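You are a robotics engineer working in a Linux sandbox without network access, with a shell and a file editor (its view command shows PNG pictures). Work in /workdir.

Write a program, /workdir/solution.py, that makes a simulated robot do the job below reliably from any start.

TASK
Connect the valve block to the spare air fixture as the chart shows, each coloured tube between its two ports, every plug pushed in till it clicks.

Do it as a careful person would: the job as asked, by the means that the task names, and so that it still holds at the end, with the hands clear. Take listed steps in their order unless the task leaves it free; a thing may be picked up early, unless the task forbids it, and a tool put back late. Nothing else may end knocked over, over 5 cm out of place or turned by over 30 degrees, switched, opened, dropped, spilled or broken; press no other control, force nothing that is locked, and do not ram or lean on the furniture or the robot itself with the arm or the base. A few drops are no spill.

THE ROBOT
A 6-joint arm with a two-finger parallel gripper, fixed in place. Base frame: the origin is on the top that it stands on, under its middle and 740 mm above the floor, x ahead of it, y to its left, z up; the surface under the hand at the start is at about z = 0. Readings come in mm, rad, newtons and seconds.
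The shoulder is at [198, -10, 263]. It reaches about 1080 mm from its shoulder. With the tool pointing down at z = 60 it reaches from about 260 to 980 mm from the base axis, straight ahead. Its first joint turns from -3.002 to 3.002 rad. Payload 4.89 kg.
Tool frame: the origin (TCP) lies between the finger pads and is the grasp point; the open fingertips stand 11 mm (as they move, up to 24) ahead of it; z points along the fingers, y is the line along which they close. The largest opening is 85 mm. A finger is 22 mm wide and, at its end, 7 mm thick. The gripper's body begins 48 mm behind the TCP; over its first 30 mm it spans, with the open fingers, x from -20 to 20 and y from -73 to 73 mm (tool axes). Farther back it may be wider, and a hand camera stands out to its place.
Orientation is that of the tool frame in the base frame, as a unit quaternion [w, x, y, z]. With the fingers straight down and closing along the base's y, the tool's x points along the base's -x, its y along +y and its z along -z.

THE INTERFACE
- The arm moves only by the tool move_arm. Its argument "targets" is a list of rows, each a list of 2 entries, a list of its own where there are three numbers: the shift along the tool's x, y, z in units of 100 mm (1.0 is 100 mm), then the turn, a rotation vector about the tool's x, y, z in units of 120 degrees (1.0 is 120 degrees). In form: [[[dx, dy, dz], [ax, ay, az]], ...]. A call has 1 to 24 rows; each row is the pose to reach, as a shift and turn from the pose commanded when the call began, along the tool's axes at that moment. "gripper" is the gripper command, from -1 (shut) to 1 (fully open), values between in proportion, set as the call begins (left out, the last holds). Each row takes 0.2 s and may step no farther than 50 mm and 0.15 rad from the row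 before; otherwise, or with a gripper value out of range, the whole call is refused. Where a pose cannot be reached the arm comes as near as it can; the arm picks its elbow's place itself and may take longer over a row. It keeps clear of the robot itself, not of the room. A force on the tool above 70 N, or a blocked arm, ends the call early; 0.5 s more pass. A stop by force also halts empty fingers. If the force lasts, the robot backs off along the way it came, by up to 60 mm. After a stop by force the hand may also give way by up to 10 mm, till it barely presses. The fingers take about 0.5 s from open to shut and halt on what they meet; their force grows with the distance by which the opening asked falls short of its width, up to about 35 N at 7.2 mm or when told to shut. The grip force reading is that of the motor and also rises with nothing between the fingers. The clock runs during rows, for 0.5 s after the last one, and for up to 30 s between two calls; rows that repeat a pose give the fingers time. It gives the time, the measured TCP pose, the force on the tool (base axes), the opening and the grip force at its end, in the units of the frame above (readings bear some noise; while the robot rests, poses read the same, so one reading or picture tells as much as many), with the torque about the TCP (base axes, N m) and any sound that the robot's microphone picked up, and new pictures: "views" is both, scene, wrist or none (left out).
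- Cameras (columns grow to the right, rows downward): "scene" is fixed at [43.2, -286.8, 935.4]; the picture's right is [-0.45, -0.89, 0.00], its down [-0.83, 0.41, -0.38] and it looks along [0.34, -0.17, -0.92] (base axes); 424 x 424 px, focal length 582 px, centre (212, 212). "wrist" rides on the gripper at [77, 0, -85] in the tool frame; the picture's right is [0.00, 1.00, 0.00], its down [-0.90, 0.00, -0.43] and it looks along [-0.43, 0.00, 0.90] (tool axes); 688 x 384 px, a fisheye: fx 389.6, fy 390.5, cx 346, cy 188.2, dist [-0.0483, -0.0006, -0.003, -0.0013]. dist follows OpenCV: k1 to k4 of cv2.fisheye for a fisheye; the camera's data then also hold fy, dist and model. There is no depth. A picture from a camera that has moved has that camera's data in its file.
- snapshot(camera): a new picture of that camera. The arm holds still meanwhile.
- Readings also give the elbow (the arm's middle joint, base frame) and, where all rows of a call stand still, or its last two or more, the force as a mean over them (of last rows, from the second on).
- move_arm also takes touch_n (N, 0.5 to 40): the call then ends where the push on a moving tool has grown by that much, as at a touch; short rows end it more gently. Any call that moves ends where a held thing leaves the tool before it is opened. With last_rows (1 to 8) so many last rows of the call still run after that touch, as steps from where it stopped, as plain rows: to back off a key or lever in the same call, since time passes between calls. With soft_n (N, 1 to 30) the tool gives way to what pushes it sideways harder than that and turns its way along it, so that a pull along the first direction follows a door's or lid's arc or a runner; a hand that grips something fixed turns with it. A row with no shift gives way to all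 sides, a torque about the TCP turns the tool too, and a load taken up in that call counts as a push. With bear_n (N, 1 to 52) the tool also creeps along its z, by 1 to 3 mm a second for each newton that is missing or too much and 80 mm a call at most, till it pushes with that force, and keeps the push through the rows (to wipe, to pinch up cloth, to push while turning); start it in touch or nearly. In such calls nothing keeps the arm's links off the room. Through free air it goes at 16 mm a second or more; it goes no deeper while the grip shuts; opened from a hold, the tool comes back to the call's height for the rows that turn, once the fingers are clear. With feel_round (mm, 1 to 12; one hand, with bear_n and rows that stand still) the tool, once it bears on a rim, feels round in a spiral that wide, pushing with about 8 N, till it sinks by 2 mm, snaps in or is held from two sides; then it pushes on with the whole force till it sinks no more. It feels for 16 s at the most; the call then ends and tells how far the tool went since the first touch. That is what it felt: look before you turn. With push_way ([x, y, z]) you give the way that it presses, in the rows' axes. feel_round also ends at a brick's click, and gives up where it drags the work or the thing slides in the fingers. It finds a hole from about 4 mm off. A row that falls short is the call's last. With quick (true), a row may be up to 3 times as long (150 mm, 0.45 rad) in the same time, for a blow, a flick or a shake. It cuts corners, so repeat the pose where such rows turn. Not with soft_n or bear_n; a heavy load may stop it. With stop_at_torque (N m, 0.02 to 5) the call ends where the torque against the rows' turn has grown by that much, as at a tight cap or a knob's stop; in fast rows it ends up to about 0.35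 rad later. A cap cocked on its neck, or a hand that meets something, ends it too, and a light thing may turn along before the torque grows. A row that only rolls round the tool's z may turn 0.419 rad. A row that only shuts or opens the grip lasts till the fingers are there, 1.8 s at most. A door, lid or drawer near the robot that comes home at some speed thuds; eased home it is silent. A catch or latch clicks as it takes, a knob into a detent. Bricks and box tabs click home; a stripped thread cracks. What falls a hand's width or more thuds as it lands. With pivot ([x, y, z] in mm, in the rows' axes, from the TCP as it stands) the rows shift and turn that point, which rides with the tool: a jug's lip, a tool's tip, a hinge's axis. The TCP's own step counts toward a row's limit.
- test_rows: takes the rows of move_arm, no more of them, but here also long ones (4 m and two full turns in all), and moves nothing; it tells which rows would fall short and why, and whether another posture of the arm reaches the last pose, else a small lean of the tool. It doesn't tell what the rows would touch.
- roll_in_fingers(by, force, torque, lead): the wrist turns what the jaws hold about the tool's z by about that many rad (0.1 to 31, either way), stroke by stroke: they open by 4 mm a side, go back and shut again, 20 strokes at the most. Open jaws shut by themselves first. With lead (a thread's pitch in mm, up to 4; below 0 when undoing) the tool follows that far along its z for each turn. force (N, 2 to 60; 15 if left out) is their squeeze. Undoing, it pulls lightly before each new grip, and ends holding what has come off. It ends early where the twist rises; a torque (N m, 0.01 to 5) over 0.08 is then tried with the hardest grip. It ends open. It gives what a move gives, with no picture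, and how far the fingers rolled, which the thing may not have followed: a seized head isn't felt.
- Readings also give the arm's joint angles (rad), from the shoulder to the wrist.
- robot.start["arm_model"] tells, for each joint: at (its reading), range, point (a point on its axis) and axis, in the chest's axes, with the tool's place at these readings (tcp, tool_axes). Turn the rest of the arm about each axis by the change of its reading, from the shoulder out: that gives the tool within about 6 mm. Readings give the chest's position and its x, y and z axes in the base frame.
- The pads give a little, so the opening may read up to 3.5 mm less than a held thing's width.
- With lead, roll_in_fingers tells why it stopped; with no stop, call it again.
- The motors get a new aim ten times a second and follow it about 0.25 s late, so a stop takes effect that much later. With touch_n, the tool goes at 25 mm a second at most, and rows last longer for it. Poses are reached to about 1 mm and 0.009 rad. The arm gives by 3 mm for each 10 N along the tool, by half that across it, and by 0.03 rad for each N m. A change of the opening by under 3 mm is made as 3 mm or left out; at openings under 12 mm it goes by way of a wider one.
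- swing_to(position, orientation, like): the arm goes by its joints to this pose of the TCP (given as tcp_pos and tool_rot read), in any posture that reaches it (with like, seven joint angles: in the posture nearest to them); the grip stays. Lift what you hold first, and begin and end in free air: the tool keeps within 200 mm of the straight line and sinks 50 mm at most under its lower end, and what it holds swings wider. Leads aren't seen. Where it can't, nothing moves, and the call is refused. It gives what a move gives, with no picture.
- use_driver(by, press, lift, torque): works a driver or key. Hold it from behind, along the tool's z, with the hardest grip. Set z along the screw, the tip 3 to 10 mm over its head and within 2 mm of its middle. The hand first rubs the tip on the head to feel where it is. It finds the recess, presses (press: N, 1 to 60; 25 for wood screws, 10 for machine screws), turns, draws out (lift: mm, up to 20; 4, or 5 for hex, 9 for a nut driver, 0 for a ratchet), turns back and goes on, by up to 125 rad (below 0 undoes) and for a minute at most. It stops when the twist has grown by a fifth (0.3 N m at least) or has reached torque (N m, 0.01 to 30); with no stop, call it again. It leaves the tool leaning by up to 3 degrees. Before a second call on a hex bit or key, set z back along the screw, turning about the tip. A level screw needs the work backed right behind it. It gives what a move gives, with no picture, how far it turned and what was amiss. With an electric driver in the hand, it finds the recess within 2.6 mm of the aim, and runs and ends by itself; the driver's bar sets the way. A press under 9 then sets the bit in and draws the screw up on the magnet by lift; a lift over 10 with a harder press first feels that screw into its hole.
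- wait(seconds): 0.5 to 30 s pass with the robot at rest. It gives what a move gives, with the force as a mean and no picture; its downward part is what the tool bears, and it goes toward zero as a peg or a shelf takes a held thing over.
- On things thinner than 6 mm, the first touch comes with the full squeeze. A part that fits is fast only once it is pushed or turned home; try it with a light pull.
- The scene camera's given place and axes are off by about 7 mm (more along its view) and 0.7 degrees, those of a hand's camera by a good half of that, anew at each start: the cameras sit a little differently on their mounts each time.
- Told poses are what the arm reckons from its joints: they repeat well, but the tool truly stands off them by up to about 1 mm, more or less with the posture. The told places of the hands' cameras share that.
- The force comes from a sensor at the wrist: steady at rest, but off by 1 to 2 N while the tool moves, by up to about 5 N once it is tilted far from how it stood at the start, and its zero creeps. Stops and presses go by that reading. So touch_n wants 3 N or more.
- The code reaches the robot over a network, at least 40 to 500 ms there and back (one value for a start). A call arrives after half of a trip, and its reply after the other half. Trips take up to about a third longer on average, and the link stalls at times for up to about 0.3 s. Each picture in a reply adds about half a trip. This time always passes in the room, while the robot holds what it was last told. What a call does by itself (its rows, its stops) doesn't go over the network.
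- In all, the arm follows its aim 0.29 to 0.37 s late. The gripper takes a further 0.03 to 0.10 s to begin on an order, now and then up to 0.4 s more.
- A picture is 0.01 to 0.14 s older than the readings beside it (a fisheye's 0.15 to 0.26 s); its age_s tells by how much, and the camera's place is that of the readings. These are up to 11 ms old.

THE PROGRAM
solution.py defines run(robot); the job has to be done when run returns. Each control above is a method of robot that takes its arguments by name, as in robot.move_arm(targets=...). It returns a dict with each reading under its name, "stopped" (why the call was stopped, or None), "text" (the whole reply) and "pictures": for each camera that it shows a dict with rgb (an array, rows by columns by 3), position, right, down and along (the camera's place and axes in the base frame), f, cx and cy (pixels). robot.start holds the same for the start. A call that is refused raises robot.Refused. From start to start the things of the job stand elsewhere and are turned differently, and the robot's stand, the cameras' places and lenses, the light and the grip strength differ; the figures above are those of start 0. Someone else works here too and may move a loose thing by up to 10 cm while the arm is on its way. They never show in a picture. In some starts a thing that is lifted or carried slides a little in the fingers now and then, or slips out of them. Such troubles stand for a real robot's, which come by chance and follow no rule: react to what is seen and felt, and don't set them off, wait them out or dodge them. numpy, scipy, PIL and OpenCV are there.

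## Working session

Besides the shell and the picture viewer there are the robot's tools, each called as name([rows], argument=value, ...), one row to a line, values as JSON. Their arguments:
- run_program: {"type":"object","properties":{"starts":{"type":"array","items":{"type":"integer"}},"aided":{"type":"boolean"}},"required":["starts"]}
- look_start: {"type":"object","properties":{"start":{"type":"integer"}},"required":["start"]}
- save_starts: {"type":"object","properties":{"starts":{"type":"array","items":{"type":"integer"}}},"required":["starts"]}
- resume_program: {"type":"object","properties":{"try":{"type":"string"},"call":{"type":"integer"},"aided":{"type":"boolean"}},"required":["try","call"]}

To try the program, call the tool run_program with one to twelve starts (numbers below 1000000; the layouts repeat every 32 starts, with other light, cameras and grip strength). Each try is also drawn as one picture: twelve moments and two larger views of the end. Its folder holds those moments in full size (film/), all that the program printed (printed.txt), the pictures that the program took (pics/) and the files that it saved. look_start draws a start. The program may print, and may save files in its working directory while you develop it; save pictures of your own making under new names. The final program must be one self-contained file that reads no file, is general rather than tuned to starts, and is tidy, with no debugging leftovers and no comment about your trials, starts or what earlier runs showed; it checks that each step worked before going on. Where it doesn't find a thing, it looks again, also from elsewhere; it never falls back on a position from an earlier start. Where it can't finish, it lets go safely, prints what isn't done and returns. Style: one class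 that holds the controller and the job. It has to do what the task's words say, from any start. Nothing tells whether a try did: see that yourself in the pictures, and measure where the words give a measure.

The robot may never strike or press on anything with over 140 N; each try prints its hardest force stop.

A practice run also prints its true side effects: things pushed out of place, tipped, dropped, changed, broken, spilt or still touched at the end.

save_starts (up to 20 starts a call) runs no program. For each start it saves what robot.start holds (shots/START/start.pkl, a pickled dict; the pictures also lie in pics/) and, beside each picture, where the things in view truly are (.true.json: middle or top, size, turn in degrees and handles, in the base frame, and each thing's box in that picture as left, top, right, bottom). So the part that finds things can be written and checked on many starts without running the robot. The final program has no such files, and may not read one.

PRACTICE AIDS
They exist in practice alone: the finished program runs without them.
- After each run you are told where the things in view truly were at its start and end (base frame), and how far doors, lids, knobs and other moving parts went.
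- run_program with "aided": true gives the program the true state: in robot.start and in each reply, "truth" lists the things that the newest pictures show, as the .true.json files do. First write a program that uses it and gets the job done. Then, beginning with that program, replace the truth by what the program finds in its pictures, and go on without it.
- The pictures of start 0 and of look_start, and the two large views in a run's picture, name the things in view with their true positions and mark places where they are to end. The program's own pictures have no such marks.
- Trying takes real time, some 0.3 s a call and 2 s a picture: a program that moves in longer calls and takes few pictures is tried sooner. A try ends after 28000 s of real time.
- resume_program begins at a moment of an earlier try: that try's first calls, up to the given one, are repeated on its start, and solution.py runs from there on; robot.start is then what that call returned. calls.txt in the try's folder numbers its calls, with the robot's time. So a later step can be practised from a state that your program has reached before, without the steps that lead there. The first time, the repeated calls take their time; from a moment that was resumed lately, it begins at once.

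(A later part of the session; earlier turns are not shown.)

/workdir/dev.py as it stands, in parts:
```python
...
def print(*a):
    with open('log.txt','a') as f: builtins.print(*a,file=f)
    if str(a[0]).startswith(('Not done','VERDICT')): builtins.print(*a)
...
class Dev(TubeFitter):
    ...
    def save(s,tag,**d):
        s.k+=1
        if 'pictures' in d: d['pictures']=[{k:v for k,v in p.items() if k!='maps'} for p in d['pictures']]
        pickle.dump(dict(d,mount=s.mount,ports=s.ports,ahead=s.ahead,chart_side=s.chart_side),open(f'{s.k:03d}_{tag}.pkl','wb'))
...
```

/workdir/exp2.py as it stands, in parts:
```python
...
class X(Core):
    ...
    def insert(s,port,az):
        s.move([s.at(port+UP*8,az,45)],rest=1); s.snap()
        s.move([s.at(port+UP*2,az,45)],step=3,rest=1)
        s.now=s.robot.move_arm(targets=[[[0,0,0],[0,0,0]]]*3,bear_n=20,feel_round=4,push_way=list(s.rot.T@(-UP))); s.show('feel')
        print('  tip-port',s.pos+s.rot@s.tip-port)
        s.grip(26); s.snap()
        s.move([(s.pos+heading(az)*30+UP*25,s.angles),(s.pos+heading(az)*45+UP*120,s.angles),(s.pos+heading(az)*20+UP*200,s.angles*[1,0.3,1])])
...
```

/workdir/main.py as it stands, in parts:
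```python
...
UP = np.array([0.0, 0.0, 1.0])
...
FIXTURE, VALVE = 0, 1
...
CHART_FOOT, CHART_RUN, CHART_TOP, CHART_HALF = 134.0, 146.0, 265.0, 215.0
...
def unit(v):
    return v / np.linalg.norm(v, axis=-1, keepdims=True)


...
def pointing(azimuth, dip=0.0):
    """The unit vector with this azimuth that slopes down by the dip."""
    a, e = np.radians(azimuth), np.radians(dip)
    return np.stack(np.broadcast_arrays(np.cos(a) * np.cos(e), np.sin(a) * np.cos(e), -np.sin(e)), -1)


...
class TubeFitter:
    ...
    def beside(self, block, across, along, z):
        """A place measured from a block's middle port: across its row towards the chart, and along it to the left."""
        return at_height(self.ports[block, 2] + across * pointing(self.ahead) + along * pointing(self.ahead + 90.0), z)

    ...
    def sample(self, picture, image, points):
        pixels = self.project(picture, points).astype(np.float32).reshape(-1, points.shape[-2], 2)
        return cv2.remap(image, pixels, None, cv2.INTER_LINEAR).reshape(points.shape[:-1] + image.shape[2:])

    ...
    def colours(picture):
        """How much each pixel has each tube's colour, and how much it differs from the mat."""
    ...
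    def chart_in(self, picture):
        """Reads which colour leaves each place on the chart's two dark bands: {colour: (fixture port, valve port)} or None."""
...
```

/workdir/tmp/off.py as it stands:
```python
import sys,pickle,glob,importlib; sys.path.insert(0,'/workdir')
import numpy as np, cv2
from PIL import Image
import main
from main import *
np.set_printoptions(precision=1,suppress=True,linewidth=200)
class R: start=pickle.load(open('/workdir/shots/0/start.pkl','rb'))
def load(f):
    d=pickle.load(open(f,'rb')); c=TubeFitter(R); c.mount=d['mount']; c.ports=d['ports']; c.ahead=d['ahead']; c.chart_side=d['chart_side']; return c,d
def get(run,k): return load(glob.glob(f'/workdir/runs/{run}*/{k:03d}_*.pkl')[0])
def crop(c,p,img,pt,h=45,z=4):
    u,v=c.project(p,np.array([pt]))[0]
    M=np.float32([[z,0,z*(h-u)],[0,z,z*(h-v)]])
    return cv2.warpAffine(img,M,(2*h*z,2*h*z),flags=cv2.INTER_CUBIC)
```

```bash
cd /workdir && sed -n 740,1030p main.py; cat dev.py
```

```text
        """Pushes the held plug straight down while the hand leans about its tip and shifts; tells whether it clicked."""
        stroke = np.array([self.rot.T @ shift / 100.0, [0.0, -lean / 120.0, 0.0]])
        self.command([(stroke * min(row / 5.0, 1.0)).tolist() for row in range(1, rows + 1)], bear_n=force,
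                     push_way=(self.rot.T @ -UP).tolist(), pivot=self.held.tip.tolist(), **options)
        return 'snap' in str(self.now.get('heard'))

    def lean_allowed(self, lean):
        """This further lean of the hand, or none where that would bring it against something."""
        return lean if lean < 0.0 or self.room_for((self.pos, self.angles + [0.0, lean, 0.0]), PLUG_WIDTH, BOXES) > 0.0 else 0.0

    def rock(self, port, unloaded):
        """Pushes on while leaning the hand to and fro and easing it sideways, which frees a plug that is cocked in its bore."""
        for force, lean in ((19.0, 3.5), (19.0, 3.5), (21.0, -3.5), (23.0, -6.0), (28.0, 4.0), (34.0, 3.0)):
            if not self.holding_plug() or self.tip[2] < port[2] - SEATED_DEPTH - 2.0:
                break
            if self.press(force, self.lean_allowed(lean), np.clip((self.now['force'] - unloaded) * [0.15, 0.15, 0.0], -1.5, 1.5), rows=7):
                return True
        return False

    def holds_fast(self, unloaded):
        """Eases off and tries the plug with a light pull, given what the force sensor reads with the plug free."""
        for _ in range(7):
            pull = unloaded[2] - self.now['force'][2]
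            if pull > 0.5 * PULL:
                return True
            self.move([(self.pos + (PULL - pull) / STIFFNESS * UP, self.angles)], step=2.0, rest=3)
        return False

    def push_in(self, port, azimuth):
        """Feels the held plug into the port and pushes till it clicks; gives up where the plug has slid in the fingers."""
        back, aim, spiral = pointing(azimuth), port, 4.0
        # The tube's drag turns a plug a little between the pads.
        self.allow_for_turn(2.0)
        for _ in range(4):
            if not self.holding_plug() or not self.move([self.carrying(aim + 10.0 * UP, azimuth, 90.0)], step=5.0, rest=2, touch_n=6.0):
                return False
            unloaded = np.array(self.now['force'])
            self.move([self.carrying(aim + 1.5 * UP, azimuth, 90.0)], step=3.0, rest=1, touch_n=5.0)
            if self.tip[2] > port[2] + 6.0:
                return False
            clicked = self.press(PUSH, feel_round=spiral)
            went = np.array(self.now.get('the tool went since the first touch', np.zeros(3)), float)
            slid, sank, depth = np.linalg.norm(went[:2]), -went[2], port[2] - self.tip[2]
            beside = sank > 12.0 and slid > 2.0
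            if not clicked and depth > 4.0 and not beside:
                clicked = self.rock(port, unloaded)
            if clicked and (not self.holding_plug() or self.holds_fast(unloaded)):
                return True
            if depth - sank > 11.0:
                return False
            if beside:
                # The tip has dropped off the collar's rim, so the bore lies a collar's radius back.
                error = went * [1, 1, 0] * (max(7.5 / slid, 1.0) - 1.0)
                turn = self.lean_allowed(np.clip(np.degrees(error @ back / SLEEVE), 0.0, 5.0))
                self.allow_for_turn(turn)
                aim = aim - error + SLEEVE * np.radians(turn) * back
            elif depth <= 4.0:
                spiral = 7.0
            self.move([(self.pos + max(port[2] + 10.0 - self.tip[2], 5.0) * UP, self.angles)], step=3.0)
        return False

    def seat(self, socket, azimuth):
        """Pushes the held plug home and lets go of it."""
        self.pushed_at.add(socket)
        if not self.push_in(self.ports[socket], azimuth):
            return False
        self.seated.add(socket)
        if self.holding_plug():
            # A plug that has clicked still has some play, which the pull has taken up.
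            self.press(PUSH)
        self.let_go()
        return True

    def open_bores(self, sockets):
        """Looks down on the blocks for those of the sockets whose bore shows, so that no plug can be in them."""
        pictures = self.look(self.ports.mean((0, 1)), self.ahead + 90.0, 330.0)
        return {socket for socket in sockets if any(self.bore_pixel(picture, self.ports[socket], 2.0) is not None for picture in pictures)}

    def may_hold_plug(self, socket):
        """A plug that got away from the fingers during a push can be left standing in the bore."""
        return socket in self.seated or (socket in self.pushed_at and not self.open_bores([socket]))

    def draw_out(self, socket):
        """Takes the plug that stands in a socket by its sleeve and draws it out; False where there is none."""
        if not self.may_hold_plug(socket):
            return False
        tip, angles = self.ports[socket] - 11.0 * UP, np.array([self.ahead + 180.0 * (socket[0] == FIXTURE), 38.0, 0.0])
        place = tip + 32.0 * UP - frame(angles) @ [-5.0, 0.0, 15.0]
        outside = place - 45.0 * frame(angles)[:, 2]
        self.seated.discard(socket)
        if (self.move(self.way_up() + [(at_height(outside, SAFE_Z), angles), (outside, angles)], opening=22.0)
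                and self.move([(place, angles)], step=4.0, rest=2, touch_n=10.0)
                and self.shut_on(tip, angles[1], PLUG_WIDTH) and self.carry([(place + 25.0 * UP, angles)], step=3.0)):
            return True
        self.let_go()
        return False

    def unplug(self, socket):
        """Draws a plug out and lifts it till its tube hangs."""
        if not self.draw_out(socket):
            return False
        if self.carry([self.carrying(at_height(self.tip, 380.0), self.heading, 75.0)]):
            return True
        self.put_down()
        return False

    def lay_loose(self, colour):
        """Lays the hanging tube straight along the emptiest lane in reach, the held end last."""
        if self.holding() and self.carry([(at_height(self.pos, 430.0), self.angles * [1.0, 0.2, 0.0])]):
            azimuth, upright = self.ahead + np.copysign(180.0, self.held.slant), 90.0 - abs(self.held.slant)
            stops = ((280.0, 400.0, upright), (280.0, 330.0, 0.8 * upright), (140.0, 150.0, 0.0), (0.0, 35.0, 0.0), (0.0, 14.0, 0.0))
            for lane, end in product(self.lanes[colour], (-150.0, -110.0)):
                route = [self.carrying(self.beside(FIXTURE, end + run, lane, z), azimuth, dip) for run, z, dip in stops]
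                if not self.too_far(route[-1]) and all(self.room_for(pose, 21.0) > 1.0 for pose in route) and self.reachable(route):
                    self.carry(route[:-1])
                    self.last_seen[colour] = self.beside(FIXTURE, end + 160.0, lane, 0.0)
                    break
        self.put_down()

    def lay_tied(self, anchor, azimuth):
        """Draws the held end of a half-connected tube out to the side and sets it down there."""
        if self.holding():
            stops = ((235.0, 170.0, 0.0), (262.0, 80.0, 5.0), (248.0, 45.0, 15.0))
            self.carry(self.swing(anchor, azimuth)
                       + [self.carrying(at_height(anchor + radius * pointing(azimuth), z), azimuth, dip) for radius, z, dip in stops])
        self.put_down(dip=20.0)

    def swing(self, anchor, azimuth):
        """The way up and round the tube's plugged end, over the tubes that are connected."""
        start = nearest_turn(bearing(self.tip - anchor), self.ahead)
        stops = [(0.0, 205.0, 170.0, 20.0)] + [(part, 175.0, 250.0, 0.0) for part in np.linspace(0.0, 1.0, 5)]
        poses = [(self.pos + 60.0 * UP, self.angles)]
        for part, radius, z, dip in stops:
            tip = at_height(anchor + radius * pointing(start + part * (azimuth - start)), z)
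            poses.append(self.carrying(tip, self.heading + part * (azimuth - self.heading), dip))
        return poses

    def find_loose(self, colour, index, top):
        """Looks for a loose tube on both sides of the blocks: (its plugs, pictures)."""
        side = 1.0 if index <= 2 else -1.0
        spots = [self.beside(FIXTURE, 30.0, along * side, 0.0) for along in (210.0, -210.0, 0.0, 380.0, -400.0)]
        for spot in ([self.last_seen[colour]] if colour in self.last_seen else []) + spots:
            pictures = self.look(spot, self.ahead + 90.0, 480.0)
            plugs = self.find_plugs(pictures, colour, spot, 330.0, top)[:2]
            if plugs:
                self.last_seen[colour] = at_height(np.mean([plug[:3] - 150.0 * pointing(plug[3]) for plug in plugs], 0), 0.0)
                return plugs, pictures
        return [], []

    def move_aside(self, colour, plugs, pictures):
        """Takes a loose tube in any way that fits, by a plug or behind it, and lays it where there is most room."""
        other_side = -np.sign((plugs[0][:3] - self.ports[FIXTURE, 2]) @ pointing(self.ahead + 90.0))
        views = self.look(self.beside(FIXTURE, 30.0, 210.0 * other_side, 0.0), self.ahead + 90.0, 480.0)
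        self.lanes[colour] = self.free_lanes(pictures + views, colour)
        for plug, close in filter(None, (self.measure(colour, plug) for plug in plugs)):
            grasps = [self.plan_grasp(plug, close, (60.0, 75.0, 90.0, 110.0, 130.0, -60.0, -90.0, -120.0))]
            grasps += [self.plan_grasp(spot, close, (90.0, -90.0), width=TUBE_WIDTH) for spot in self.trace(close, colour, plug)]
            grasp = min(filter(None, grasps), key=lambda grasp: grasp.cost, default=None)
            if grasp and grasp.clutter < 12.0 and self.take(colour, grasp):
                self.raise_tube()
                self.lay_loose(colour)
                return

    def pick_up(self, colour, index, thorough):
        """Takes a loose tube by one of its plugs and lifts it till it hangs."""
        plugs, pictures = self.find_loose(colour, index, 62.0 if thorough else 14.0)
        if not plugs:
            return False
        self.lanes[colour] = self.free_lanes(pictures, colour)
        grasps = [grasp for grasp in (self.plan_grasp(plug, pictures, (45.0, 52.0)) for plug in plugs) if grasp]
        for rough in sorted(grasps, key=lambda rough: rough.cost):
            found = self.measure(colour, rough.plug)
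            if not found:
                return False
            grasp = self.plan_grasp(*found, (45.0, 52.0))
            if grasp and grasp.clutter < 4.0:
                break
        else:
            self.move_aside(colour, plugs, pictures)
            return False
        if not self.take(colour, grasp):
            return False
        if self.raise_tube():
            return True
        self.put_down()
        return False

    def plug_first_end(self, colour, index, side):
        """Plugs the hanging tube into the fixture, coming in from the side so that its other end is left lying there."""
        port, out = self.ports[FIXTURE, index], pointing(side)

        def way_in(azimuth):
            return [self.carrying(tip, azimuth, dip) for tip, dip in (
                (at_height(port + 150.0 * out, 360.0), 70.0), (port + 150.0 * out + 90.0 * UP, 90.0),
                (port + 110.0 * out + 40.0 * UP, 90.0), (port + 25.0 * UP, 90.0))]

        room = 20.0 if self.seated & {(FIXTURE, index - 1), (FIXTURE, index + 1)} else 90.0
        turns = np.clip(HAND_TURNS[index], -room, room) + np.array([0.0, 8.0, -8.0, 16.0, -16.0, 24.0, -24.0, 32.0])
        azimuth = self.facing_port(port, self.ahead + 180.0 + turns, way_in)
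        if azimuth is None or not self.carry(way_in(azimuth)) or not self.seat((FIXTURE, index), azimuth):
            self.lay_loose(colour)

    def find_tied(self, colour, index, side):
        """Looks round the fixture port for the free end of the tube in it: (plug, pictures) or None."""
        anchor = self.ports[FIXTURE, index]
        for azimuth in (side, self.ahead):
            spot = at_height(anchor + 200.0 * pointing(0.8 * azimuth + 0.2 * self.ahead), 20.0)
            pictures = self.look(spot, azimuth, 315.0)
            for plug in self.find_plugs(pictures, colour, spot, 150.0, 130.0):
                offset = plug[:3] - anchor
                if 90.0 < np.linalg.norm(offset[:2]) < 280.0 and pointing(*plug[3:]) @ pointing(bearing(offset)) > -0.3:
                    close = np.linalg.norm(plug[:3] - spot) < 80.0 and abs(nearest_turn(plug[3] - azimuth, 0.0)) < 40.0
                    found = (plug, pictures) if close else self.measure(colour, plug)
                    if found and self.likeness(found[1], colour, found[0]) > 0.4:
                        return found
        return None

    def take_free_end(self, colour, index, side):
        """Takes the free plug of a tube that sits in the fixture; where the hand misses it, it looks once more."""
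        for _ in range(2):
            found = self.find_tied(colour, index, side)
            grasp = found and self.plan_grasp(*found, (35.0, 28.0), tied=True)
            if not grasp or grasp.clutter > 12.0:
                break
            if self.take(colour, grasp):
                return True
        return False

    def plug_second_end(self, index, valve_index, side):
        """Arches the held end of a tube that sits in the fixture over into the valve block."""
        anchor, port = self.ports[FIXTURE, index], self.ports[VALVE, valve_index]
        line, span = nearest_turn(bearing(port - anchor), self.ahead), np.linalg.norm((port - anchor)[:2])

        def way_in(azimuth):
            return [self.carrying(at_height(anchor + (span + 55.0) * pointing(line), 170.0), 0.5 * (line + azimuth), 45.0),
                    self.carrying(at_height(anchor + (span + 20.0) * pointing(line), 110.0), azimuth, 80.0),
                    self.carrying(port + 25.0 * UP, azimuth, 90.0)]

        if self.carry(self.swing(anchor, line)):
            turn = np.clip(line - self.ahead, -15.0, 15.0)
            azimuth = self.facing_port(port, [self.ahead + turn, self.ahead, self.ahead - turn], way_in)
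            if azimuth is not None and self.carry(way_in(azimuth)) and self.seat((VALVE, valve_index), azimuth):
                return
        self.lay_tied(anchor, side - 0.1 * (side - self.ahead))

    # ---- the job

    def connect(self, colour, index, valve_index):
        """Works on one tube till both its plugs are seated. A free end that can't be taken is laid afresh, farther round."""
        first, second = (FIXTURE, index), (VALVE, valve_index)
        sides = cycle(self.ahead + SIDES[index] + np.sign(SIDES[index]) * np.array([0.0, 11.0, 22.0]))
        side = next(sides)
        for attempt in range(10):
            if first not in self.seated:
                if self.unplug(second) or self.unplug(first) or self.pick_up(colour, index, thorough=attempt > 0):
                    self.plug_first_end(colour, index, side)
            elif second in self.seated:
                return
            elif self.draw_out(second) or self.take_free_end(colour, index, side):
                self.plug_second_end(index, valve_index, side)
            elif self.unplug(first):
                side = next(sides)
                self.plug_first_end(colour, index, side)

    def run(self):
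        if not self.survey():
            print('Not done: the valve block and the fixture were not found.')
            return
        chart = self.read_chart()
        if chart is None:
            print('Not done: the chart could not be read.')
            return
        # From the middle outwards, so that no free end has to be laid across a finished tube.
        left = order = sorted(chart, key=lambda colour: (2, 1, 0, 3, 4).index(chart[colour][0]))
        for _ in range(3):
            for colour in left:
                self.connect(colour, *chart[colour])
            self.seated -= self.open_bores(self.seated)
            left = [colour for colour in order if not self.seated.issuperset(enumerate(chart[colour]))]
            if not left:
                break
        for colour in left:
            print(f'Not done: the {colour} tube does not join {chart[colour][1] + 1} and {"ABCDE"[chart[colour][0]]}.')


def run(robot):
    TubeFitter(robot).run()


# ---------------------------------------------------------------- development wrapper
import pickle, time, traceback
np.set_printoptions(precision=1, suppress=True, linewidth=200)
import builtins
def print(*a):
    with open('log.txt','a') as f: builtins.print(*a,file=f)
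    if str(a[0]).startswith(('Not done','VERDICT')): builtins.print(*a)
def brief(o):
    return [l[:110] for l in o['text'].split('\n') if l and not l.startswith(('time','tcp_pos','tool_rot','force:','wrist_t','finger','joint','elbow','chest','mean f','truth'))]
class Spy:
    def __init__(s, r): s.r=r; s.start=r.start; s.Refused=r.Refused; s.n=0; s.truth=None
    def move_arm(s, **k):
        o=s.r.move_arm(**k); s.n+=1
        if o['stopped'] or 'out of reach' in o['text'] or o.get('heard') or 'bear_n' in k:
            print('   ! call',s.n,'t',o['time'],'pos',np.array(o['tcp_pos']),'F',o['force'],'gap',o['finger_gap'],[l for l in brief(o) if 'it sank and bears' not in l])
        return o
    def snapshot(s, **k):
        o=s.r.snapshot(**k); s.n+=1; s.truth=o.get('truth'); return o
    def test_rows(s, **k):
        s.n+=1; o=s.r.test_rows(**k); s.last=o['text']; return o
    def wait(s, **k):
        s.n+=1; return s.r.wait(**k)
class Dev(TubeFitter):
    k=0
    def snap(s):
        p=super().snap(); p['truth']=s.robot.truth; p['n']=s.robot.n; return p
    def save(s,tag,**d):
        s.k+=1
        if 'pictures' in d: d['pictures']=[{k:v for k,v in p.items() if k!='maps'} for p in d['pictures']]
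        pickle.dump(dict(d,mount=s.mount,ports=s.ports,ahead=s.ahead,chart_side=s.chart_side),open(f'{s.k:03d}_{tag}.pkl','wb'))
    def true(s,pictures,colour,near):
        T=[t for p in pictures[::-1] for t in (p.get('truth') or []) if t['name']==colour+' plug']
        return min(T,key=lambda t:np.linalg.norm(t['centre']-near)) if T else None
    def err(s,pictures,colour,plug):
        c=plug[:3]+8*pointing(*plug[3:]); t=s.true(pictures,colour,c)
        if t is None: return ''
        return 'err %s dip %.0f'%(c-t['centre'],abs(plug[4])-abs(90-t.get('tilt',0)))
    def survey(s):
        r=super().survey(); print('survey',r,s.mount,None if s.ports is None else s.ports[:,2].tolist(),round(s.ahead,1)); return r
    def chart_in(s,p):
        r=super().chart_in(p); s.save('chart',pictures=[p]); print('chart',r,s.chart_side); return r
    def find_plugs(s,pictures,colour,centre,half,top):
        r=super().find_plugs(pictures,colour,centre,half,top)
        s.save('find',pictures=pictures,colour=colour,centre=centre,half=half,top=top)
        print('  find',s.k,colour,half,'n',s.robot.n,'|'.join(' %.2f %s %s '%(s.likeness(pictures,colour,p),p.round(0),s.err(pictures,colour,p)) for p in r)); return r
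    def take(s,colour,g):
        r=super().take(colour,g); s.colour=colour
        print('  take',r,'n',s.robot.n,'slant',g.slant,'kind',g.kind,'depth',g.depth,'open',g.opening,'w',g.width,'clut %.1f'%g.clutter,'gap',s.now['finger_gap'],s.held.tip if r else '')
        return r
    def inhand(s,tag):
        p=s.snap(); sl=np.radians(s.held.slant); way=s.rot@np.array([np.sin(sl),0,np.cos(sl)]); c=s.tip-20*way
        s.save('hand',pictures=[p],colour=s.colour,held=vars(s.held),tag_=tag)
        t=s.true([p],s.colour,c)
        if t: print('    inhand',tag,'n',s.robot.n,'true-est tool',s.rot.T@(t['centre']-c),'tilt',t.get('tilt',0),'est %.0f'%np.degrees(np.arccos(-way[2])))
    def push_in(s,port,az):
        s.inhand('over')
        r=super().push_in(port,az); print('  push',r,'n',s.robot.n,'az',round(az),'tip-port',s.tip-port,'ang',s.angles); return r
    def holds_fast(s,u):
        f=s.now['force'][2]; z=s.pos[2]; r=super().holds_fast(u); print('    pull dz %.1f'%(s.pos[2]-z),u[2],f,s.now['force'][2],r); return r
    def may_hold_plug(s,a):
        r=super().may_hold_plug(a)
        if r: print('  UNPLUG',a,'n',s.robot.n)
        return r
    def open_bores(s,q):
        r=super().open_bores(q); print('inspect n',s.robot.n,'t',s.now['time'],len(q),'struck',r); return r
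    def lean_allowed(s,l):
        r=super().lean_allowed(l)
        if r!=l: print('  LEAN refused',l,s.angles)
        return r
    def look(s,*a):
        r=super().look(*a); s.pics=r
        if len(r)<3: print('  LOOK got',len(r),a)
        return r
    def plan_grasp(s,plug,*a,**k):
        r=super().plan_grasp(plug,*a,**k)
        if r is None or r.clutter>=4: print('    plan',plug.round(0),r and round(r.clutter,1))
        return r
    def still_there(s,*a):
        r=super().still_there(*a)
        if not r: print('  NOT THERE',s.robot.n,[t['centre'] for t in s.robot.truth or [] if t['name']==a[0]+' plug'])
        return r
    def pick_up(s,c,i,thorough):
        print('== first',c,'n',s.robot.n,'t',s.now['time']); return super().pick_up(c,i,thorough)
    def take_free_end(s,c,*a):
        print('== second',c,'n',s.robot.n,'t',s.now['time']); s.colour=c; return super().take_free_end(c,*a)
    def move_aside(s,*a):
        print('  ASIDE',a[0]); return super().move_aside(*a)
    def facing_port(s,port,azs,w):
        r=super().facing_port(port,azs,w)
        if r!=azs[0]: print('  FACING',r,s.robot.last[:200])
        return r
    def lay_tied(s,*a):
        print('  LAY TIED'); return super().lay_tied(*a)
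    def lay_loose(s,*a):
        print('  LAY LOOSE',s.lanes[a[0]][:5]); r=super().lay_loose(*a); print('  laid',s.last_seen.get(a[0]),'n',s.robot.n); return r
def verdict(c):
    T=set(); c.save('end',pictures=c.pics)
    for az in (90,200):
        p=c.snap_from(view_of(c.ports.mean((0,1)),c.ahead+az,-12.,450.))
        T|={(t['name'][:-5],)+tuple(t['centre']) for t in (p or {}).get('truth') or [] if 'plug' in t['name']}
    want={'red':(1,0),'blue':(3,1),'yellow':(0,2),'black':(4,3),'white':(2,4)}
    bad=[(k,b) for k,v in want.items() for b in (0,1) if not any(t[0]==k and np.linalg.norm(np.array(t[1:])-c.ports[b,v[b]]-[0,0,6.2])<2.2 or (np.linalg.norm(np.array(t[1:3])-c.ports[b,v[b]][:2])<4 and t[0]==k and t[3]<=(59,63)[b]+1) for t in T)]
    print('VERDICT','ok' if not bad else bad)
def run(robot):
    c=Dev(Spy(robot)); c.run(); verdict(c)
```

```bash
cd /workdir && ls runs | tail -15 && grep -n "" runs/057_start1000/log.txt | cut -c1-260 | sed -n 1,90p
```

```text
056_start2016
056_start2017
056_start2018
057_start1000
057_start3200
057_start3201
057_start3202
057_start3203
057_start3204
057_start3205
057_start3206
057_start3207
057_start3209
057_start3210
057_start3215
1:survey True [ 6.2  2.3  8.6 -0.1  0.1 -0.1] [[279.6774177333102, -544.746360340594, 52.50689526512091], [384.46831493743633, -544.8505728613169, 56.47505831063358]] -0.1
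2:chart {'red': (1, 0), 'blue': (3, 1), 'yellow': (0, 2), 'black': (4, 3), 'white': (2, 4)} -23.0
3:== first white n 18 t 41.6
4:  find 2 white 330.0 n 25  1.00 [ 442. -401.    6.   -1.    0.] err [-2.5  0.8  0.2] dip 0 | 0.97 [ 172. -400.    6.  179.    0.] err [-1.2 -0.1  0.2] dip 0 
5:    plan [ 442. -401.    6.   -1.    0.] None
6:    plan [ 172. -400.    6.  179.    0.] 7.2
7:  find 3 white 40.0 n 33  0.98 [ 172. -400.    6.  180.   -0.] err [-0.8 -0.4  0.2] dip 0 
8:  take True n 38 slant 45.0 kind (45.0, 0, 0.0) depth 5.3 open 24.0 w 13.0 clut 0.0 gap 14.0 [12.8 -0.  39.9]
9:    inhand over n 44 true-est tool [ 0.7 -0.2 -1.5] tilt 9 est 0
10:   ! call 47 t 102.9 pos [ 265.8 -566.4   75. ] F [-3.2, -1.4, 1.7] gap 12.4 ['the tool went since the first touch: [-1.3, -6.3, -14.1]']
11:   ! call 51 t 115.0 pos [ 269.9 -557.1   81.9] F [-3.5, -1.7, 1.5] gap 12.1 ['the tool went since the first touch: [3.2, 2.2, -5.4]']
12:   ! call 52 t 117.3 pos [ 268.1 -558.8   78.7] F [-1.4, 1.8, 16.9] gap 12.1 []
13:   ! call 53 t 119.5 pos [ 267.  -560.    74.6] F [-2.9, 0.9, 16.5] gap 12.1 []
14:   ! call 54 t 121.8 pos [ 268.  -559.1   72.1] F [-3.9, 0.6, 20.1] gap 12.1 ['heard: snap']
15:    pull dz 0.5 -0.4 20.1 -4.8 True
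16:  push True n 57 az 230 tip-port [  3.2   3.2 -14.2] ang [229.6  53.5   0. ]
17:   ! call 58 t 128.8 pos [ 268.  -559.2   72. ] F [-4.6, 1.0, 22.6] gap 12.1 []
18:== second white n 61 t 134.2
19:  find 5 white 150.0 n 69  0.99 [ 371. -348.   17.   60.   33.] err [-0.2  0.3 -0. ] dip -1 
20:    plan [ 371. -348.   17.   60.   33.] 14.9
21:  UNPLUG (0, 2) n 70
22:   ! call 75 t 165.0 pos [ 266.6 -544.6  107.2] F [0.4, -0.6, -0.9] gap 12.4 ['heard: pop']
23:    inhand over n 80 true-est tool [1.4 0.1 2.6] tilt 8 est 0
24:   ! call 83 t 188.9 pos [ 270.7 -556.    87. ] F [-3.0, -0.7, 0.9] gap 12.1 ['the tool went since the first touch: [-0.6, -1.1, -4.4]']
25:   ! call 84 t 191.2 pos [ 269.2 -558.    80.5] F [-2.8, 1.8, 12.4] gap 12.1 ['heard: snap']
26:    pull dz 0.1 0.8 12.4 -3.3 True
27:  push True n 87 az 230 tip-port [  0.7   0.4 -10.6] ang [230.2  44.4  -0.1]
28:   ! call 88 t 197.9 pos [ 269.2 -558.2   80.3] F [-5.2, 1.6, 19.6] gap 12.1 []
29:== second white n 91 t 203.1
30:  find 7 white 150.0 n 99  0.89 [ 265. -338.   15.   73.   27.] err [-0.6 -0.   0.3] dip -0 
31:  find 8 white 40.0 n 107  0.96 [ 265. -338.   14.   73.   25.] err [-1.1 -0.1 -0.3] dip -2 
32:    plan [ 265. -338.   14.   73.   25.] None
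33:  UNPLUG (0, 2) n 135
34:   ! call 136 t 236.7 pos [  69.1 -261.2  230.3] F [0.0, 0.4, -0.5] gap 22.0 ["out of reach, approached as far as the arm can: row 1 (row 1: the arm would meet the robot's body; short by 7."]
35:   ! call 138 t 239.1 pos [  69.1 -261.3  231.7] F [-0.3, 0.2, -0.7] gap 22.0 ["out of reach, approached as far as the arm can: row 1 (row 1: the arm would meet the robot's body; short by 10"]
36:  LOOK got 0 (array([ 332.1, -544.8,   54.5]), 89.92317471869976, 330.0)
37:inspect n 208 t 239.1 1 struck set()
38:  UNPLUG (0, 2) n 208
39:   ! call 209 t 259.1 pos [  69.1 -261.3  231.6] F [-0.4, 0.3, -0.7] gap 22.0 ["out of reach, approached as far as the arm can: row 1 (row 1: the arm would meet the robot's body; short by 14"]
40:   ! call 211 t 261.5 pos [  69.1 -261.3  231.6] F [-0.5, -0.1, -0.6] gap 22.0 ["out of reach, approached as far as the arm can: row 1 (row 1: the arm would meet the robot's body; short by 12"]
41:== first white n 211 t 261.5
42:  find 9 white 330.0 n 225  0.95 [ 265. -339.   14.   73.   25.] err [-0.6 -0.6 -0.3] dip -2 
43:    plan [ 265. -339.   14.   73.   25.] 23.6
44:  find 10 white 40.0 n 234  0.96 [ 265. -338.   15.   73.   26.] err [-0.9 -0.4  0.1] dip -1 
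45:    plan [ 265. -338.   15.   73.   26.] None
46:  ASIDE white
47:  LOOK got 0 (array([ 309.4, -754.8,    0. ]), 89.92317471869976, 480.0)
48:  find 11 white 40.0 n 294  0.94 [ 265. -339.   15.   73.   27.] err [-0.6 -0.7  0.2] dip -0 
49:    plan [ 265. -339.   15.   73.   27.] 26.3
50:inspect n 302 t 315.6 1 struck set()
51:  UNPLUG (0, 2) n 302
52:   ! call 306 t 329.5 pos [ 266.6 -545.   107. ] F [-0.4, -0.6, -1.6] gap 12.8 ['heard: pop']
53:    inhand over n 311 true-est tool [ 0.4 -0.7  2.8] tilt 1 est 0
54:   ! call 314 t 351.7 pos [ 269.6 -556.5   85.3] F [-1.6, 0.4, 0.6] gap 12.4 ['the tool went since the first touch: [-1.8, -1.9, -9.9]']
55:   ! call 315 t 353.9 pos [ 268.6 -557.9   84.3] F [-0.8, 5.2, 16.7] gap 12.4 []
56:   ! call 316 t 356.2 pos [ 268.  -558.7   82.8] F [-0.4, 5.7, 19.5] gap 12.1 []
57:   ! call 317 t 358.4 pos [ 269.1 -556.5   79.7] F [0.0, 1.5, 18.0] gap 12.1 ['heard: snap']
58:    pull dz 0.2 0.3 18.0 -2.5 True
59:  push True n 320 az 230 tip-port [  0.6   0.3 -11.7] ang [230.   43.6   1.3]
60:   ! call 321 t 365.7 pos [ 269.  -556.6   79.6] F [0.1, 1.7, 21.9] gap 12.1 []
61:== second white n 324 t 370.8
62:  find 13 white 150.0 n 332 
63:  find 14 white 150.0 n 339 
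64:  UNPLUG (0, 2) n 339
65:   ! call 344 t 412.1 pos [ 266.6 -544.5  107. ] F [-0.5, -0.6, -1.6] gap 12.4 ['heard: pop']
66:    inhand over n 349 true-est tool [ 0.7 -0.2  2.4] tilt 1 est 0
67:   ! call 352 t 432.4 pos [ 270.  -556.3   82. ] F [-2.3, -0.2, 1.6] gap 12.4 ['the tool went since the first touch: [-0.2, -0.4, -12.3]', 'heard: snap']
68:    pull dz 0.0 0.0 1.6 -3.4 True
69:  push True n 353 az 230 tip-port [ -0.5  -1.2 -10.9] ang [230.5  40.2   0.6]
70:   ! call 354 t 435.5 pos [ 269.7 -557.    81.7] F [-2.8, 5.7, 23.3] gap 12.4 []
71:== second white n 357 t 440.6
72:  find 16 white 150.0 n 365 
73:  find 17 white 150.0 n 372 
74:  UNPLUG (0, 2) n 372
75:   ! call 377 t 481.8 pos [ 267.7 -544.7  106.3] F [-0.8, -0.9, -1.4] gap 12.4 ['heard: pop']
76:    inhand over n 382 true-est tool [ 1.2 -1.   2.8] tilt 4 est 0
77:   ! call 385 t 501.9 pos [ 269.2 -557.1   82.9] F [-2.3, -1.3, 0.6] gap 12.4 ['the tool went since the first touch: [-0.1, -0.4, -12.4]', 'heard: snap']
78:    pull dz 0.1 0.3 0.6 -3.8 True
79:  push True n 386 az 230 tip-port [ -0.3  -0.5 -11.2] ang [229.6  40.5   0. ]
80:   ! call 387 t 505.1 pos [ 269.1 -557.7   82.8] F [-2.4, 4.9, 22.7] gap 12.4 []
81:== second white n 390 t 510.4
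82:  find 19 white 150.0 n 398  0.83 [ 443. -412.   16.   57.   31.] err [-0.8  0.1 -0.7] dip -1 
83:  take True n 403 slant 35.0 kind (35.0, 0, 0.0) depth 10.0 open 24.0 w 13.0 clut 0.0 gap 13.1 [11.2 -0.  38.1]
84:    inhand over n 408 true-est tool [ 1.5 -0.2  0.8] tilt 1 est 0
85:   ! call 411 t 553.8 pos [ 398.3 -621.    84.9] F [-2.1, 0.1, 1.5] gap 13.1 ['the tool went since the first touch: [0.3, 0.1, -8.3]']
86:   ! call 412 t 556.0 pos [ 399.4 -621.4   82.6] F [-8.4, 7.9, 19.0] gap 12.4 []
87:   ! call 413 t 558.3 pos [ 400.3 -621.3   81.2] F [-9.1, 5.4, 19.0] gap 12.4 []
88:   ! call 414 t 560.5 pos [ 398.9 -621.    79.4] F [-4.4, 3.6, 22.7] gap 12.4 ['heard: snap']
89:    pull dz 0.2 0.4 22.7 -2.3 True
90:  push True n 418 az -15 tip-port [ -0.7  -0.  -13.2] ang [-15.8  40.9  -0.2]
```

```bash
cd /workdir && for s in 3207 3210 3215; do echo "#### $s"; grep -n "" runs/057_start$s/log.txt | cut -c1-230 | grep -B9 -A6 "push False"; done
```

```text
#### 3207
51:    inhand over n 187 true-est tool [2.1 0.  4.3] tilt 10 est 0
52:   ! call 189 t 336.9 pos [ 396.9 -418.8   97.6] F [-1.7, -0.3, 2.3] gap 12.1 ['stopped in row 4: the force on the tool changed by as much as was asked; the commanded pose now lies on the ro']
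53:   ! call 190 t 346.6 pos [ 398.  -419.1   90.9] F [-1.5, 1.1, 2.1] gap 12.1 ['the tool went since the first touch: [1.6, 0.3, -4.1]']
54:   ! call 193 t 351.4 pos [ 397.2 -418.8   97.1] F [-2.1, 0.6, 2.0] gap 12.1 ['stopped in row 4: the force on the tool changed by as much as was asked; the commanded pose now lies on the ro']
55:   ! call 194 t 361.3 pos [ 398.9 -418.5   89.4] F [-2.0, 0.0, 1.7] gap 12.1 ['the tool went since the first touch: [2.0, 0.6, -5.1]']
56:   ! call 197 t 365.9 pos [ 397.2 -418.9   97.2] F [-1.4, -0.8, 2.3] gap 12.1 ['stopped in row 4: the force on the tool changed by as much as was asked; the commanded pose now lies on the ro']
57:   ! call 198 t 376.6 pos [ 398.4 -418.5   90.1] F [-1.1, 0.3, 1.7] gap 12.1 ['the tool went since the first touch: [1.2, 0.8, -4.4]']
58:   ! call 201 t 381.2 pos [ 397.2 -419.3   96.9] F [-0.3, 0.5, 0.9] gap 12.1 ['stopped in row 4: the force on the tool changed by as much as was asked; the commanded pose now lies on the ro']
59:   ! call 202 t 390.9 pos [ 398.8 -418.8   89.3] F [-1.1, 0.9, 2.3] gap 12.1 ['the tool went since the first touch: [1.4, 0.7, -5.2]']
60:  push False n 203 az 15 tip-port [ 0.2 -0.8  9.6] ang [15.5 38.6 -0.2]
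61:  LAY TIED
62:inspect n 216 t 415.4 1 struck {(1, 0)}
63:== second red n 216 t 415.4
64:  find 14 red 150.0 n 223  0.95 [ 414. -296.   15.   61.   27.] err [ 0.6  0.7 -0.6] dip -1 
65:  take True n 228 slant 35.0 kind (35.0, 0, -12.0) depth 5.3 open 24.0 w 13.0 clut 0.5 gap 13.9 [ 8.3 -0.  42. ]
66:    inhand over n 232 true-est tool [-1.1 -0.  -1. ] tilt 3 est 0
#### 3210
69:   ! call 243 t 469.8 pos [ 261.3 -575.    73.4] F [-0.7, 7.4, 24.6] gap 14.0 []
70:== second blue n 246 t 474.9
71:  find 20 blue 150.0 n 254  0.89 [ 450. -715.   15.  318.   28.] err [ 0.8 -0.9 -0.4] dip -1 | 0.41 [ 396. -601.   91.  109.   46.] err [114.6 -15.2  26.4] dip -44 
72:  take True n 259 slant 35.0 kind (35.0, 0, 0.0) depth 10.0 open 24.0 w 13.0 clut 0.0 gap 13.7 [10.9  0.  38.2]
73:    inhand over n 264 true-est tool [-2.5 -0.4  3.3] tilt 8 est 0
74:   ! call 267 t 518.6 pos [ 394.6 -506.1   82.3] F [-2.1, -1.9, 1.3] gap 12.5 ['the tool went since the first touch: [-3.3, -0.1, -12.7]']
75:   ! call 271 t 536.9 pos [ 405.7 -503.5   90.5] F [-1.6, -1.9, 1.1] gap 12.5 ['the tool went since the first touch: [3.1, 3.0, -4.9]']
76:   ! call 275 t 554.7 pos [ 405.5 -503.7   90.3] F [-1.4, -1.0, 1.1] gap 12.5 ['the tool went since the first touch: [2.8, 2.5, -4.7]']
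77:   ! call 279 t 569.9 pos [ 404.9 -502.9   90.3] F [-1.5, -1.6, 1.0] gap 12.1 ['the tool went since the first touch: [2.0, 3.4, -4.7]']
78:  push False n 280 az 15 tip-port [7.1 2.5 9.3] ang [15.2 36.7 -1.3]
79:  LAY TIED
80:inspect n 293 t 598.3 1 struck {(1, 1)}
81:== second blue n 293 t 598.3
82:  find 22 blue 150.0 n 300  0.88 [ 431. -740.   14.  306.   24.] err [ 1.3 -1.3 -0.6] dip -2 | 0.37 [ 393. -601.   90.  123.   41.] err [109.9 -14.6  25.5] dip -49 | 0.35 [ 284. -583.   62.  153.   11.] err [-3.1  1.9  1.1] dip
83:  take True n 305 slant 35.0 kind (35.0, 0, 0.0) depth 10.0 open 24.0 w 13.0 clut 0.0 gap 13.7 [11.5  0.  37.8]
84:    inhand over n 310 true-est tool [-1.9  0.2 -0.7] tilt 1 est 0
#### 3215
71:   ! call 221 t 485.3 pos [ 388.8 -546.6   81.4] F [-3.3, 4.2, 27.8] gap 12.0 []
72:   ! call 222 t 487.6 pos [ 390.  -546.9   81.2] F [-4.2, 3.1, 35.8] gap 12.0 []
73:   ! call 226 t 512.6 pos [ 392.3 -537.3   80.8] F [8.9, -3.6, 4.8] gap 12.0 ['the tool went since the first touch: [-4.9, 11.5, -4.1]']
74:   ! call 227 t 514.9 pos [ 394.  -537.8   80.2] F [1.5, 3.5, 20.1] gap 12.0 []
75:   ! call 228 t 517.2 pos [ 395.2 -538.    79.8] F [-0.1, -0.4, 17.4] gap 12.0 []
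76:   ! call 229 t 519.5 pos [ 393.9 -537.7   80.3] F [2.2, 2.3, 22.1] gap 12.0 []
77:   ! call 230 t 521.8 pos [ 391.4 -537.1   81.3] F [3.1, -0.3, 25.3] gap 12.0 []
78:   ! call 231 t 524.1 pos [ 393.3 -537.7   80.3] F [0.6, 3.2, 29.3] gap 12.0 []
79:   ! call 232 t 526.4 pos [ 394.6 -538.    80.1] F [-1.6, 3.9, 35.0] gap 12.0 []
80:  push False n 233 az -15 tip-port [-7.6 12.9 -2.7] ang [-16.4  41.1  -0.9]
81:  LAY TIED
82:inspect n 246 t 554.5 1 struck {(1, 2)}
83:== second yellow n 246 t 554.5
84:  find 17 yellow 150.0 n 253  1.00 [ 426. -320.   17.   54.   31.] err [ 0.1 -0.1 -0.5] dip -1 
85:  take True n 258 slant 35.0 kind (35.0, 0, 0.0) depth 10.0 open 24.0 w 13.0 clut 0.0 gap 14.0 [11.   0.  37.8]
86:    inhand over n 263 true-est tool [-0.3  0.2  0.6] tilt 0 est 0
```

```bash
cd /workdir && cat tmp/pk.py; cat tmp/st.py; ls runs/057_start3204 | head -30; grep -c "chart None" runs/05[0-7]_*/log.txt | grep -v ":0"
```

```text
import sys; sys.path.insert(0,'/workdir/tmp')
from off import *
# usage: pk.py cols scale run:k[:i] ...
ims=[]
for a in sys.argv[3:]:
    a=a.split(':'); c,d=get(a[0],int(a[1]))
    for i,p in enumerate(d['pictures']):
        if len(a)<3 or str(i) in a[2]:
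            im=p['rgb'].copy(); cv2.putText(im,'%s:%s:%d'%(a[0],a[1],i),(3,14),0,0.5,(255,0,255),1); ims.append(cv2.resize(im,None,fx=float(sys.argv[2]),fy=float(sys.argv[2]),interpolation=cv2.INTER_AREA))
n=int(sys.argv[1]); ims+=[ims[0]*0]*(-len(ims)%n)
Image.fromarray(np.vstack([np.hstack(ims[i:i+n]) for i in range(0,len(ims),n)])).save('/workdir/tmp/a.png')
import re,glob,sys,numpy as np
np.set_printoptions(precision=1,suppress=True,linewidth=200)
R={45:[],35:[]}
for f in sorted(glob.glob(f'/workdir/runs/{sys.argv[1]}*/log.txt')):
    sl=None
    L=open(f).read().split('\n')
    for i,l in enumerate(L):
        m=re.search(r'take True.*slant (\S+) kind \(\S+ (\S+), (\S+)\)',l)
        if m: sl=float(m.group(1)); kind=m.group(2,3)
        if 'UNPLUG' in l: sl=None
        m=re.search(r'inhand over.*\[(.*)\] tilt (\d+)',l)
        if m and sl in R:
            e=np.array(m.group(1).split(),float); s=np.radians(sl)
            perp=e@[np.cos(s),0,-np.sin(s)]; al=e@[np.sin(s),0,np.cos(s)]
            rest=[x for x in L[i+1:i+30] if 'pull dz' not in x]
            k=next((j for j,x in enumerate(rest) if x.startswith('  push')),None)
            if k is None: continue
            p=re.search(r'push (\w+).*az (\S+) tip-port \[(.*)\] ang \[(.*)\]',rest[k])
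            az=np.radians(float(p.group(2))); tp=np.array(p.group(3).split(),float); ang=np.array(p.group(4).split(),float)
            R[sl].append([perp,e[1],al,int(m.group(2)),k,p.group(1)=='True',tp[:2]@[np.cos(az),np.sin(az)],tp[:2]@[-np.sin(az),np.cos(az)],tp[2],ang[1]-sl,float(kind[0]),float(kind[1])])
for k,A in R.items():
    A=np.array(A); print(k,len(A),'perp y along tilt calls ok back side z dlean spin skew'); 
    g=(A[:,4]==1)&(A[:,5]==1); print('clean',g.sum(),'mean',A[g].mean(0),'sd',A[g].std(0)); print(A[~g])
001_chart.pkl
002_chart.pkl
003_find.pkl
004_find.pkl
005_hand.pkl
006_find.pkl
007_hand.pkl
008_find.pkl
009_find.pkl
010_hand.pkl
011_find.pkl
012_hand.pkl
013_find.pkl
014_find.pkl
015_hand.pkl
016_find.pkl
017_hand.pkl
018_find.pkl
019_find.pkl
020_hand.pkl
021_find.pkl
022_hand.pkl
023_find.pkl
024_find.pkl
025_hand.pkl
026_find.pkl
027_hand.pkl
028_end.pkl
calls.txt
film
runs/057_start3204/log.txt:1
runs/057_start3209/log.txt:1
```

```bash
cd /workdir && sed -n 56,72p runs/057_start3215/log.txt | cut -c1-230; python3 tmp/pk.py 2 1 057_start3204:1 057_start3204:2 057_start3209:1 057_start3209:2; cat tmp/off.py
```

```text
   ! call 200 t 410.3 pos [ 390.1 -545.9   81.8] F [2.8, 0.8, 23.6] gap 12.4 []
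   ! call 201 t 412.6 pos [ 391.5 -546.    81.3] F [-1.9, 0.2, 27.9] gap 12.4 []
   ! call 202 t 414.9 pos [ 393.  -546.4   80.7] F [-1.9, 3.7, 32.5] gap 12.4 []
   ! call 206 t 435.4 pos [ 394.5 -537.3   82.2] F [1.0, 1.0, 1.9] gap 12.0 ['the tool went since the first touch: [-2.5, 11.3, -2.9]']
   ! call 207 t 437.6 pos [ 396.4 -537.8   81.4] F [-4.3, 7.6, 17.6] gap 12.0 []
   ! call 208 t 439.9 pos [ 398.2 -537.9   80.7] F [-3.7, 3.8, 19.8] gap 12.0 []
   ! call 209 t 442.3 pos [ 396.7 -537.3   81.1] F [-0.3, 3.5, 20.4] gap 12.0 []
   ! call 210 t 444.6 pos [ 393.8 -536.6   81.9] F [3.9, 2.8, 21.6] gap 12.0 []
   ! call 211 t 446.9 pos [ 395.3 -536.6   80.9] F [-1.8, 2.6, 27.3] gap 12.0 []
   ! call 212 t 449.2 pos [ 396.9 -536.9   80.7] F [-3.8, 3.6, 34.5] gap 12.0 []
   ! call 216 t 473.8 pos [ 387.7 -546.5   82. ] F [1.5, 0.6, 2.1] gap 12.0 ['the tool went since the first touch: [-9.6, 2.4, -3.0]']
   ! call 217 t 476.1 pos [ 389.4 -546.8   81.5] F [-2.9, 5.1, 19.3] gap 12.0 []
   ! call 218 t 478.4 pos [ 391.1 -547.    80.9] F [-3.3, 3.6, 18.9] gap 12.0 []
   ! call 219 t 480.7 pos [ 389.7 -546.8   81.3] F [0.1, 2.0, 19.9] gap 12.0 []
   ! call 220 t 483.0 pos [ 387.2 -546.1   81.6] F [4.4, 2.1, 22.1] gap 12.0 []
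   ! call 221 t 485.3 pos [ 388.8 -546.6   81.4] F [-3.3, 4.2, 27.8] gap 12.0 []
   ! call 222 t 487.6 pos [ 390.  -546.9   81.2] F [-4.2, 3.1, 35.8] gap 12.0 []
import sys,pickle,glob,importlib; sys.path.insert(0,'/workdir')
import numpy as np, cv2
from PIL import Image
import main
from main import *
np.set_printoptions(precision=1,suppress=True,linewidth=200)
class R: start=pickle.load(open('/workdir/shots/0/start.pkl','rb'))
def load(f):
    d=pickle.load(open(f,'rb')); c=TubeFitter(R); c.mount=d['mount']; c.ports=d['ports']; c.ahead=d['ahead']; c.chart_side=d['chart_side']; return c,d
def get(run,k): return load(glob.glob(f'/workdir/runs/{run}*/{k:03d}_*.pkl')[0])
def crop(c,p,img,pt,h=45,z=4):
    u,v=c.project(p,np.array([pt]))[0]
    M=np.float32([[z,0,z*(h-u)],[0,z,z*(h-v)]])
    return cv2.warpAffine(img,M,(2*h*z,2*h*z),flags=cv2.INTER_CUBIC)
```

View /workdir/tmp/a.png

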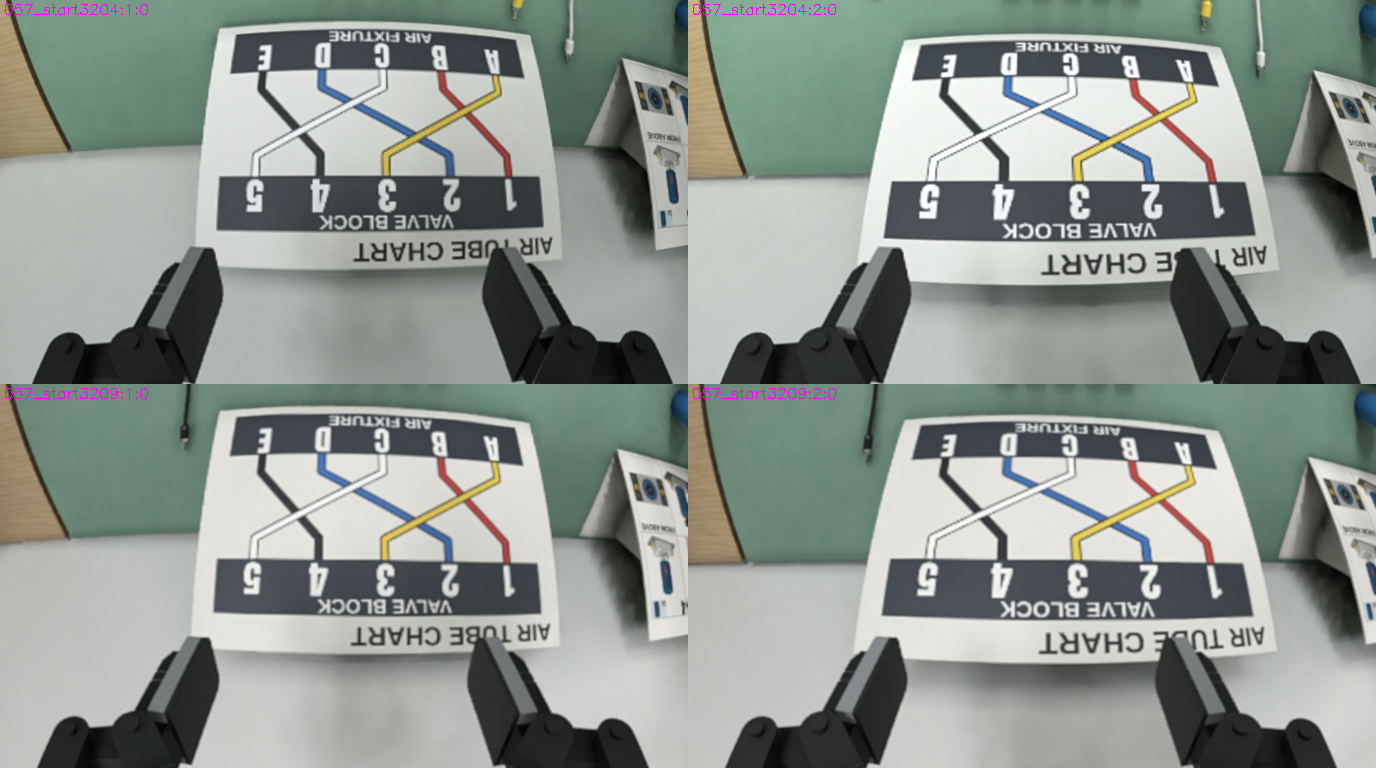

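```bash
cd /workdir && cat > tmp/ch.py <<'EOF'
import sys; sys.path.insert(0,'/workdir/tmp')
from off import *
ims=[]
for run,k in (('057_start3204',1),('057_start3204',2),('057_start3209',1),('057_start3209',2)):
    c,d=get(run,k); picture=d['pictures'][0]; self=c
    slope, left = unit(CHART_RUN * pointing(self.ahead) + CHART_TOP * UP), pointing(self.ahead + 90.0)
    ups, sides = np.mgrid[-60.0:360.0, 420.0:-420.0:-1.0]
    points = self.beside(VALVE, CHART_FOOT, 0.0, 0.0) + ups[..., None] * slope + sides[..., None] * left
    flat = {colour: self.sample(picture, image.astype(np.float32), points) for colour, image in self.colours(picture)[0].items()}
    dark = cv2.morphologyEx((flat['black'] > 0.4).astype(np.uint8), cv2.MORPH_CLOSE, np.ones((1, 25), np.uint8))
    dark = cv2.morphologyEx(dark, cv2.MORPH_OPEN, np.ones((9, 101), np.uint8))
    labels, count = ndimage.label(dark)
    bands = [np.argwhere(labels == label) for label in range(1, count + 1)]
    print(run,k,[(np.ptp(b[:,1]),np.ptp(b[:,0])) for b in bands], c.chart_in(picture))
    ims.append(np.dstack([flat['black']*255,dark*120,flat['blue']*255]).astype(np.uint8))
Image.fromarray(np.vstack([np.hstack(ims[:2]),np.hstack(ims[2:])])).resize((1260,630)).save('tmp/a.png')
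EOF
python3 tmp/ch.py
```

```text
057_start3204 1 [(np.int64(358), np.int64(54)), (np.int64(62), np.int64(15)), (np.int64(356), np.int64(56)), (np.int64(150), np.int64(16))] None
057_start3204 2 [(np.int64(358), np.int64(54)), (np.int64(354), np.int64(56)), (np.int64(212), np.int64(15)), (np.int64(182), np.int64(11))] {'red': (1, 0), 'blue': (3, 1), 'yellow': (0, 2), 'black': (4, 3), 'white': (2, 4)}
057_start3209 1 [(np.int64(115), np.int64(13)), (np.int64(364), np.int64(54)), (np.int64(297), np.int64(56)), (np.int64(129), np.int64(9))] None
057_start3209 2 [(np.int64(365), np.int64(57)), (np.int64(361), np.int64(56)), (np.int64(115), np.int64(11))] {'red': (1, 0), 'blue': (3, 1), 'yellow': (0, 2), 'black': (4, 3), 'white': (2, 4)}
```

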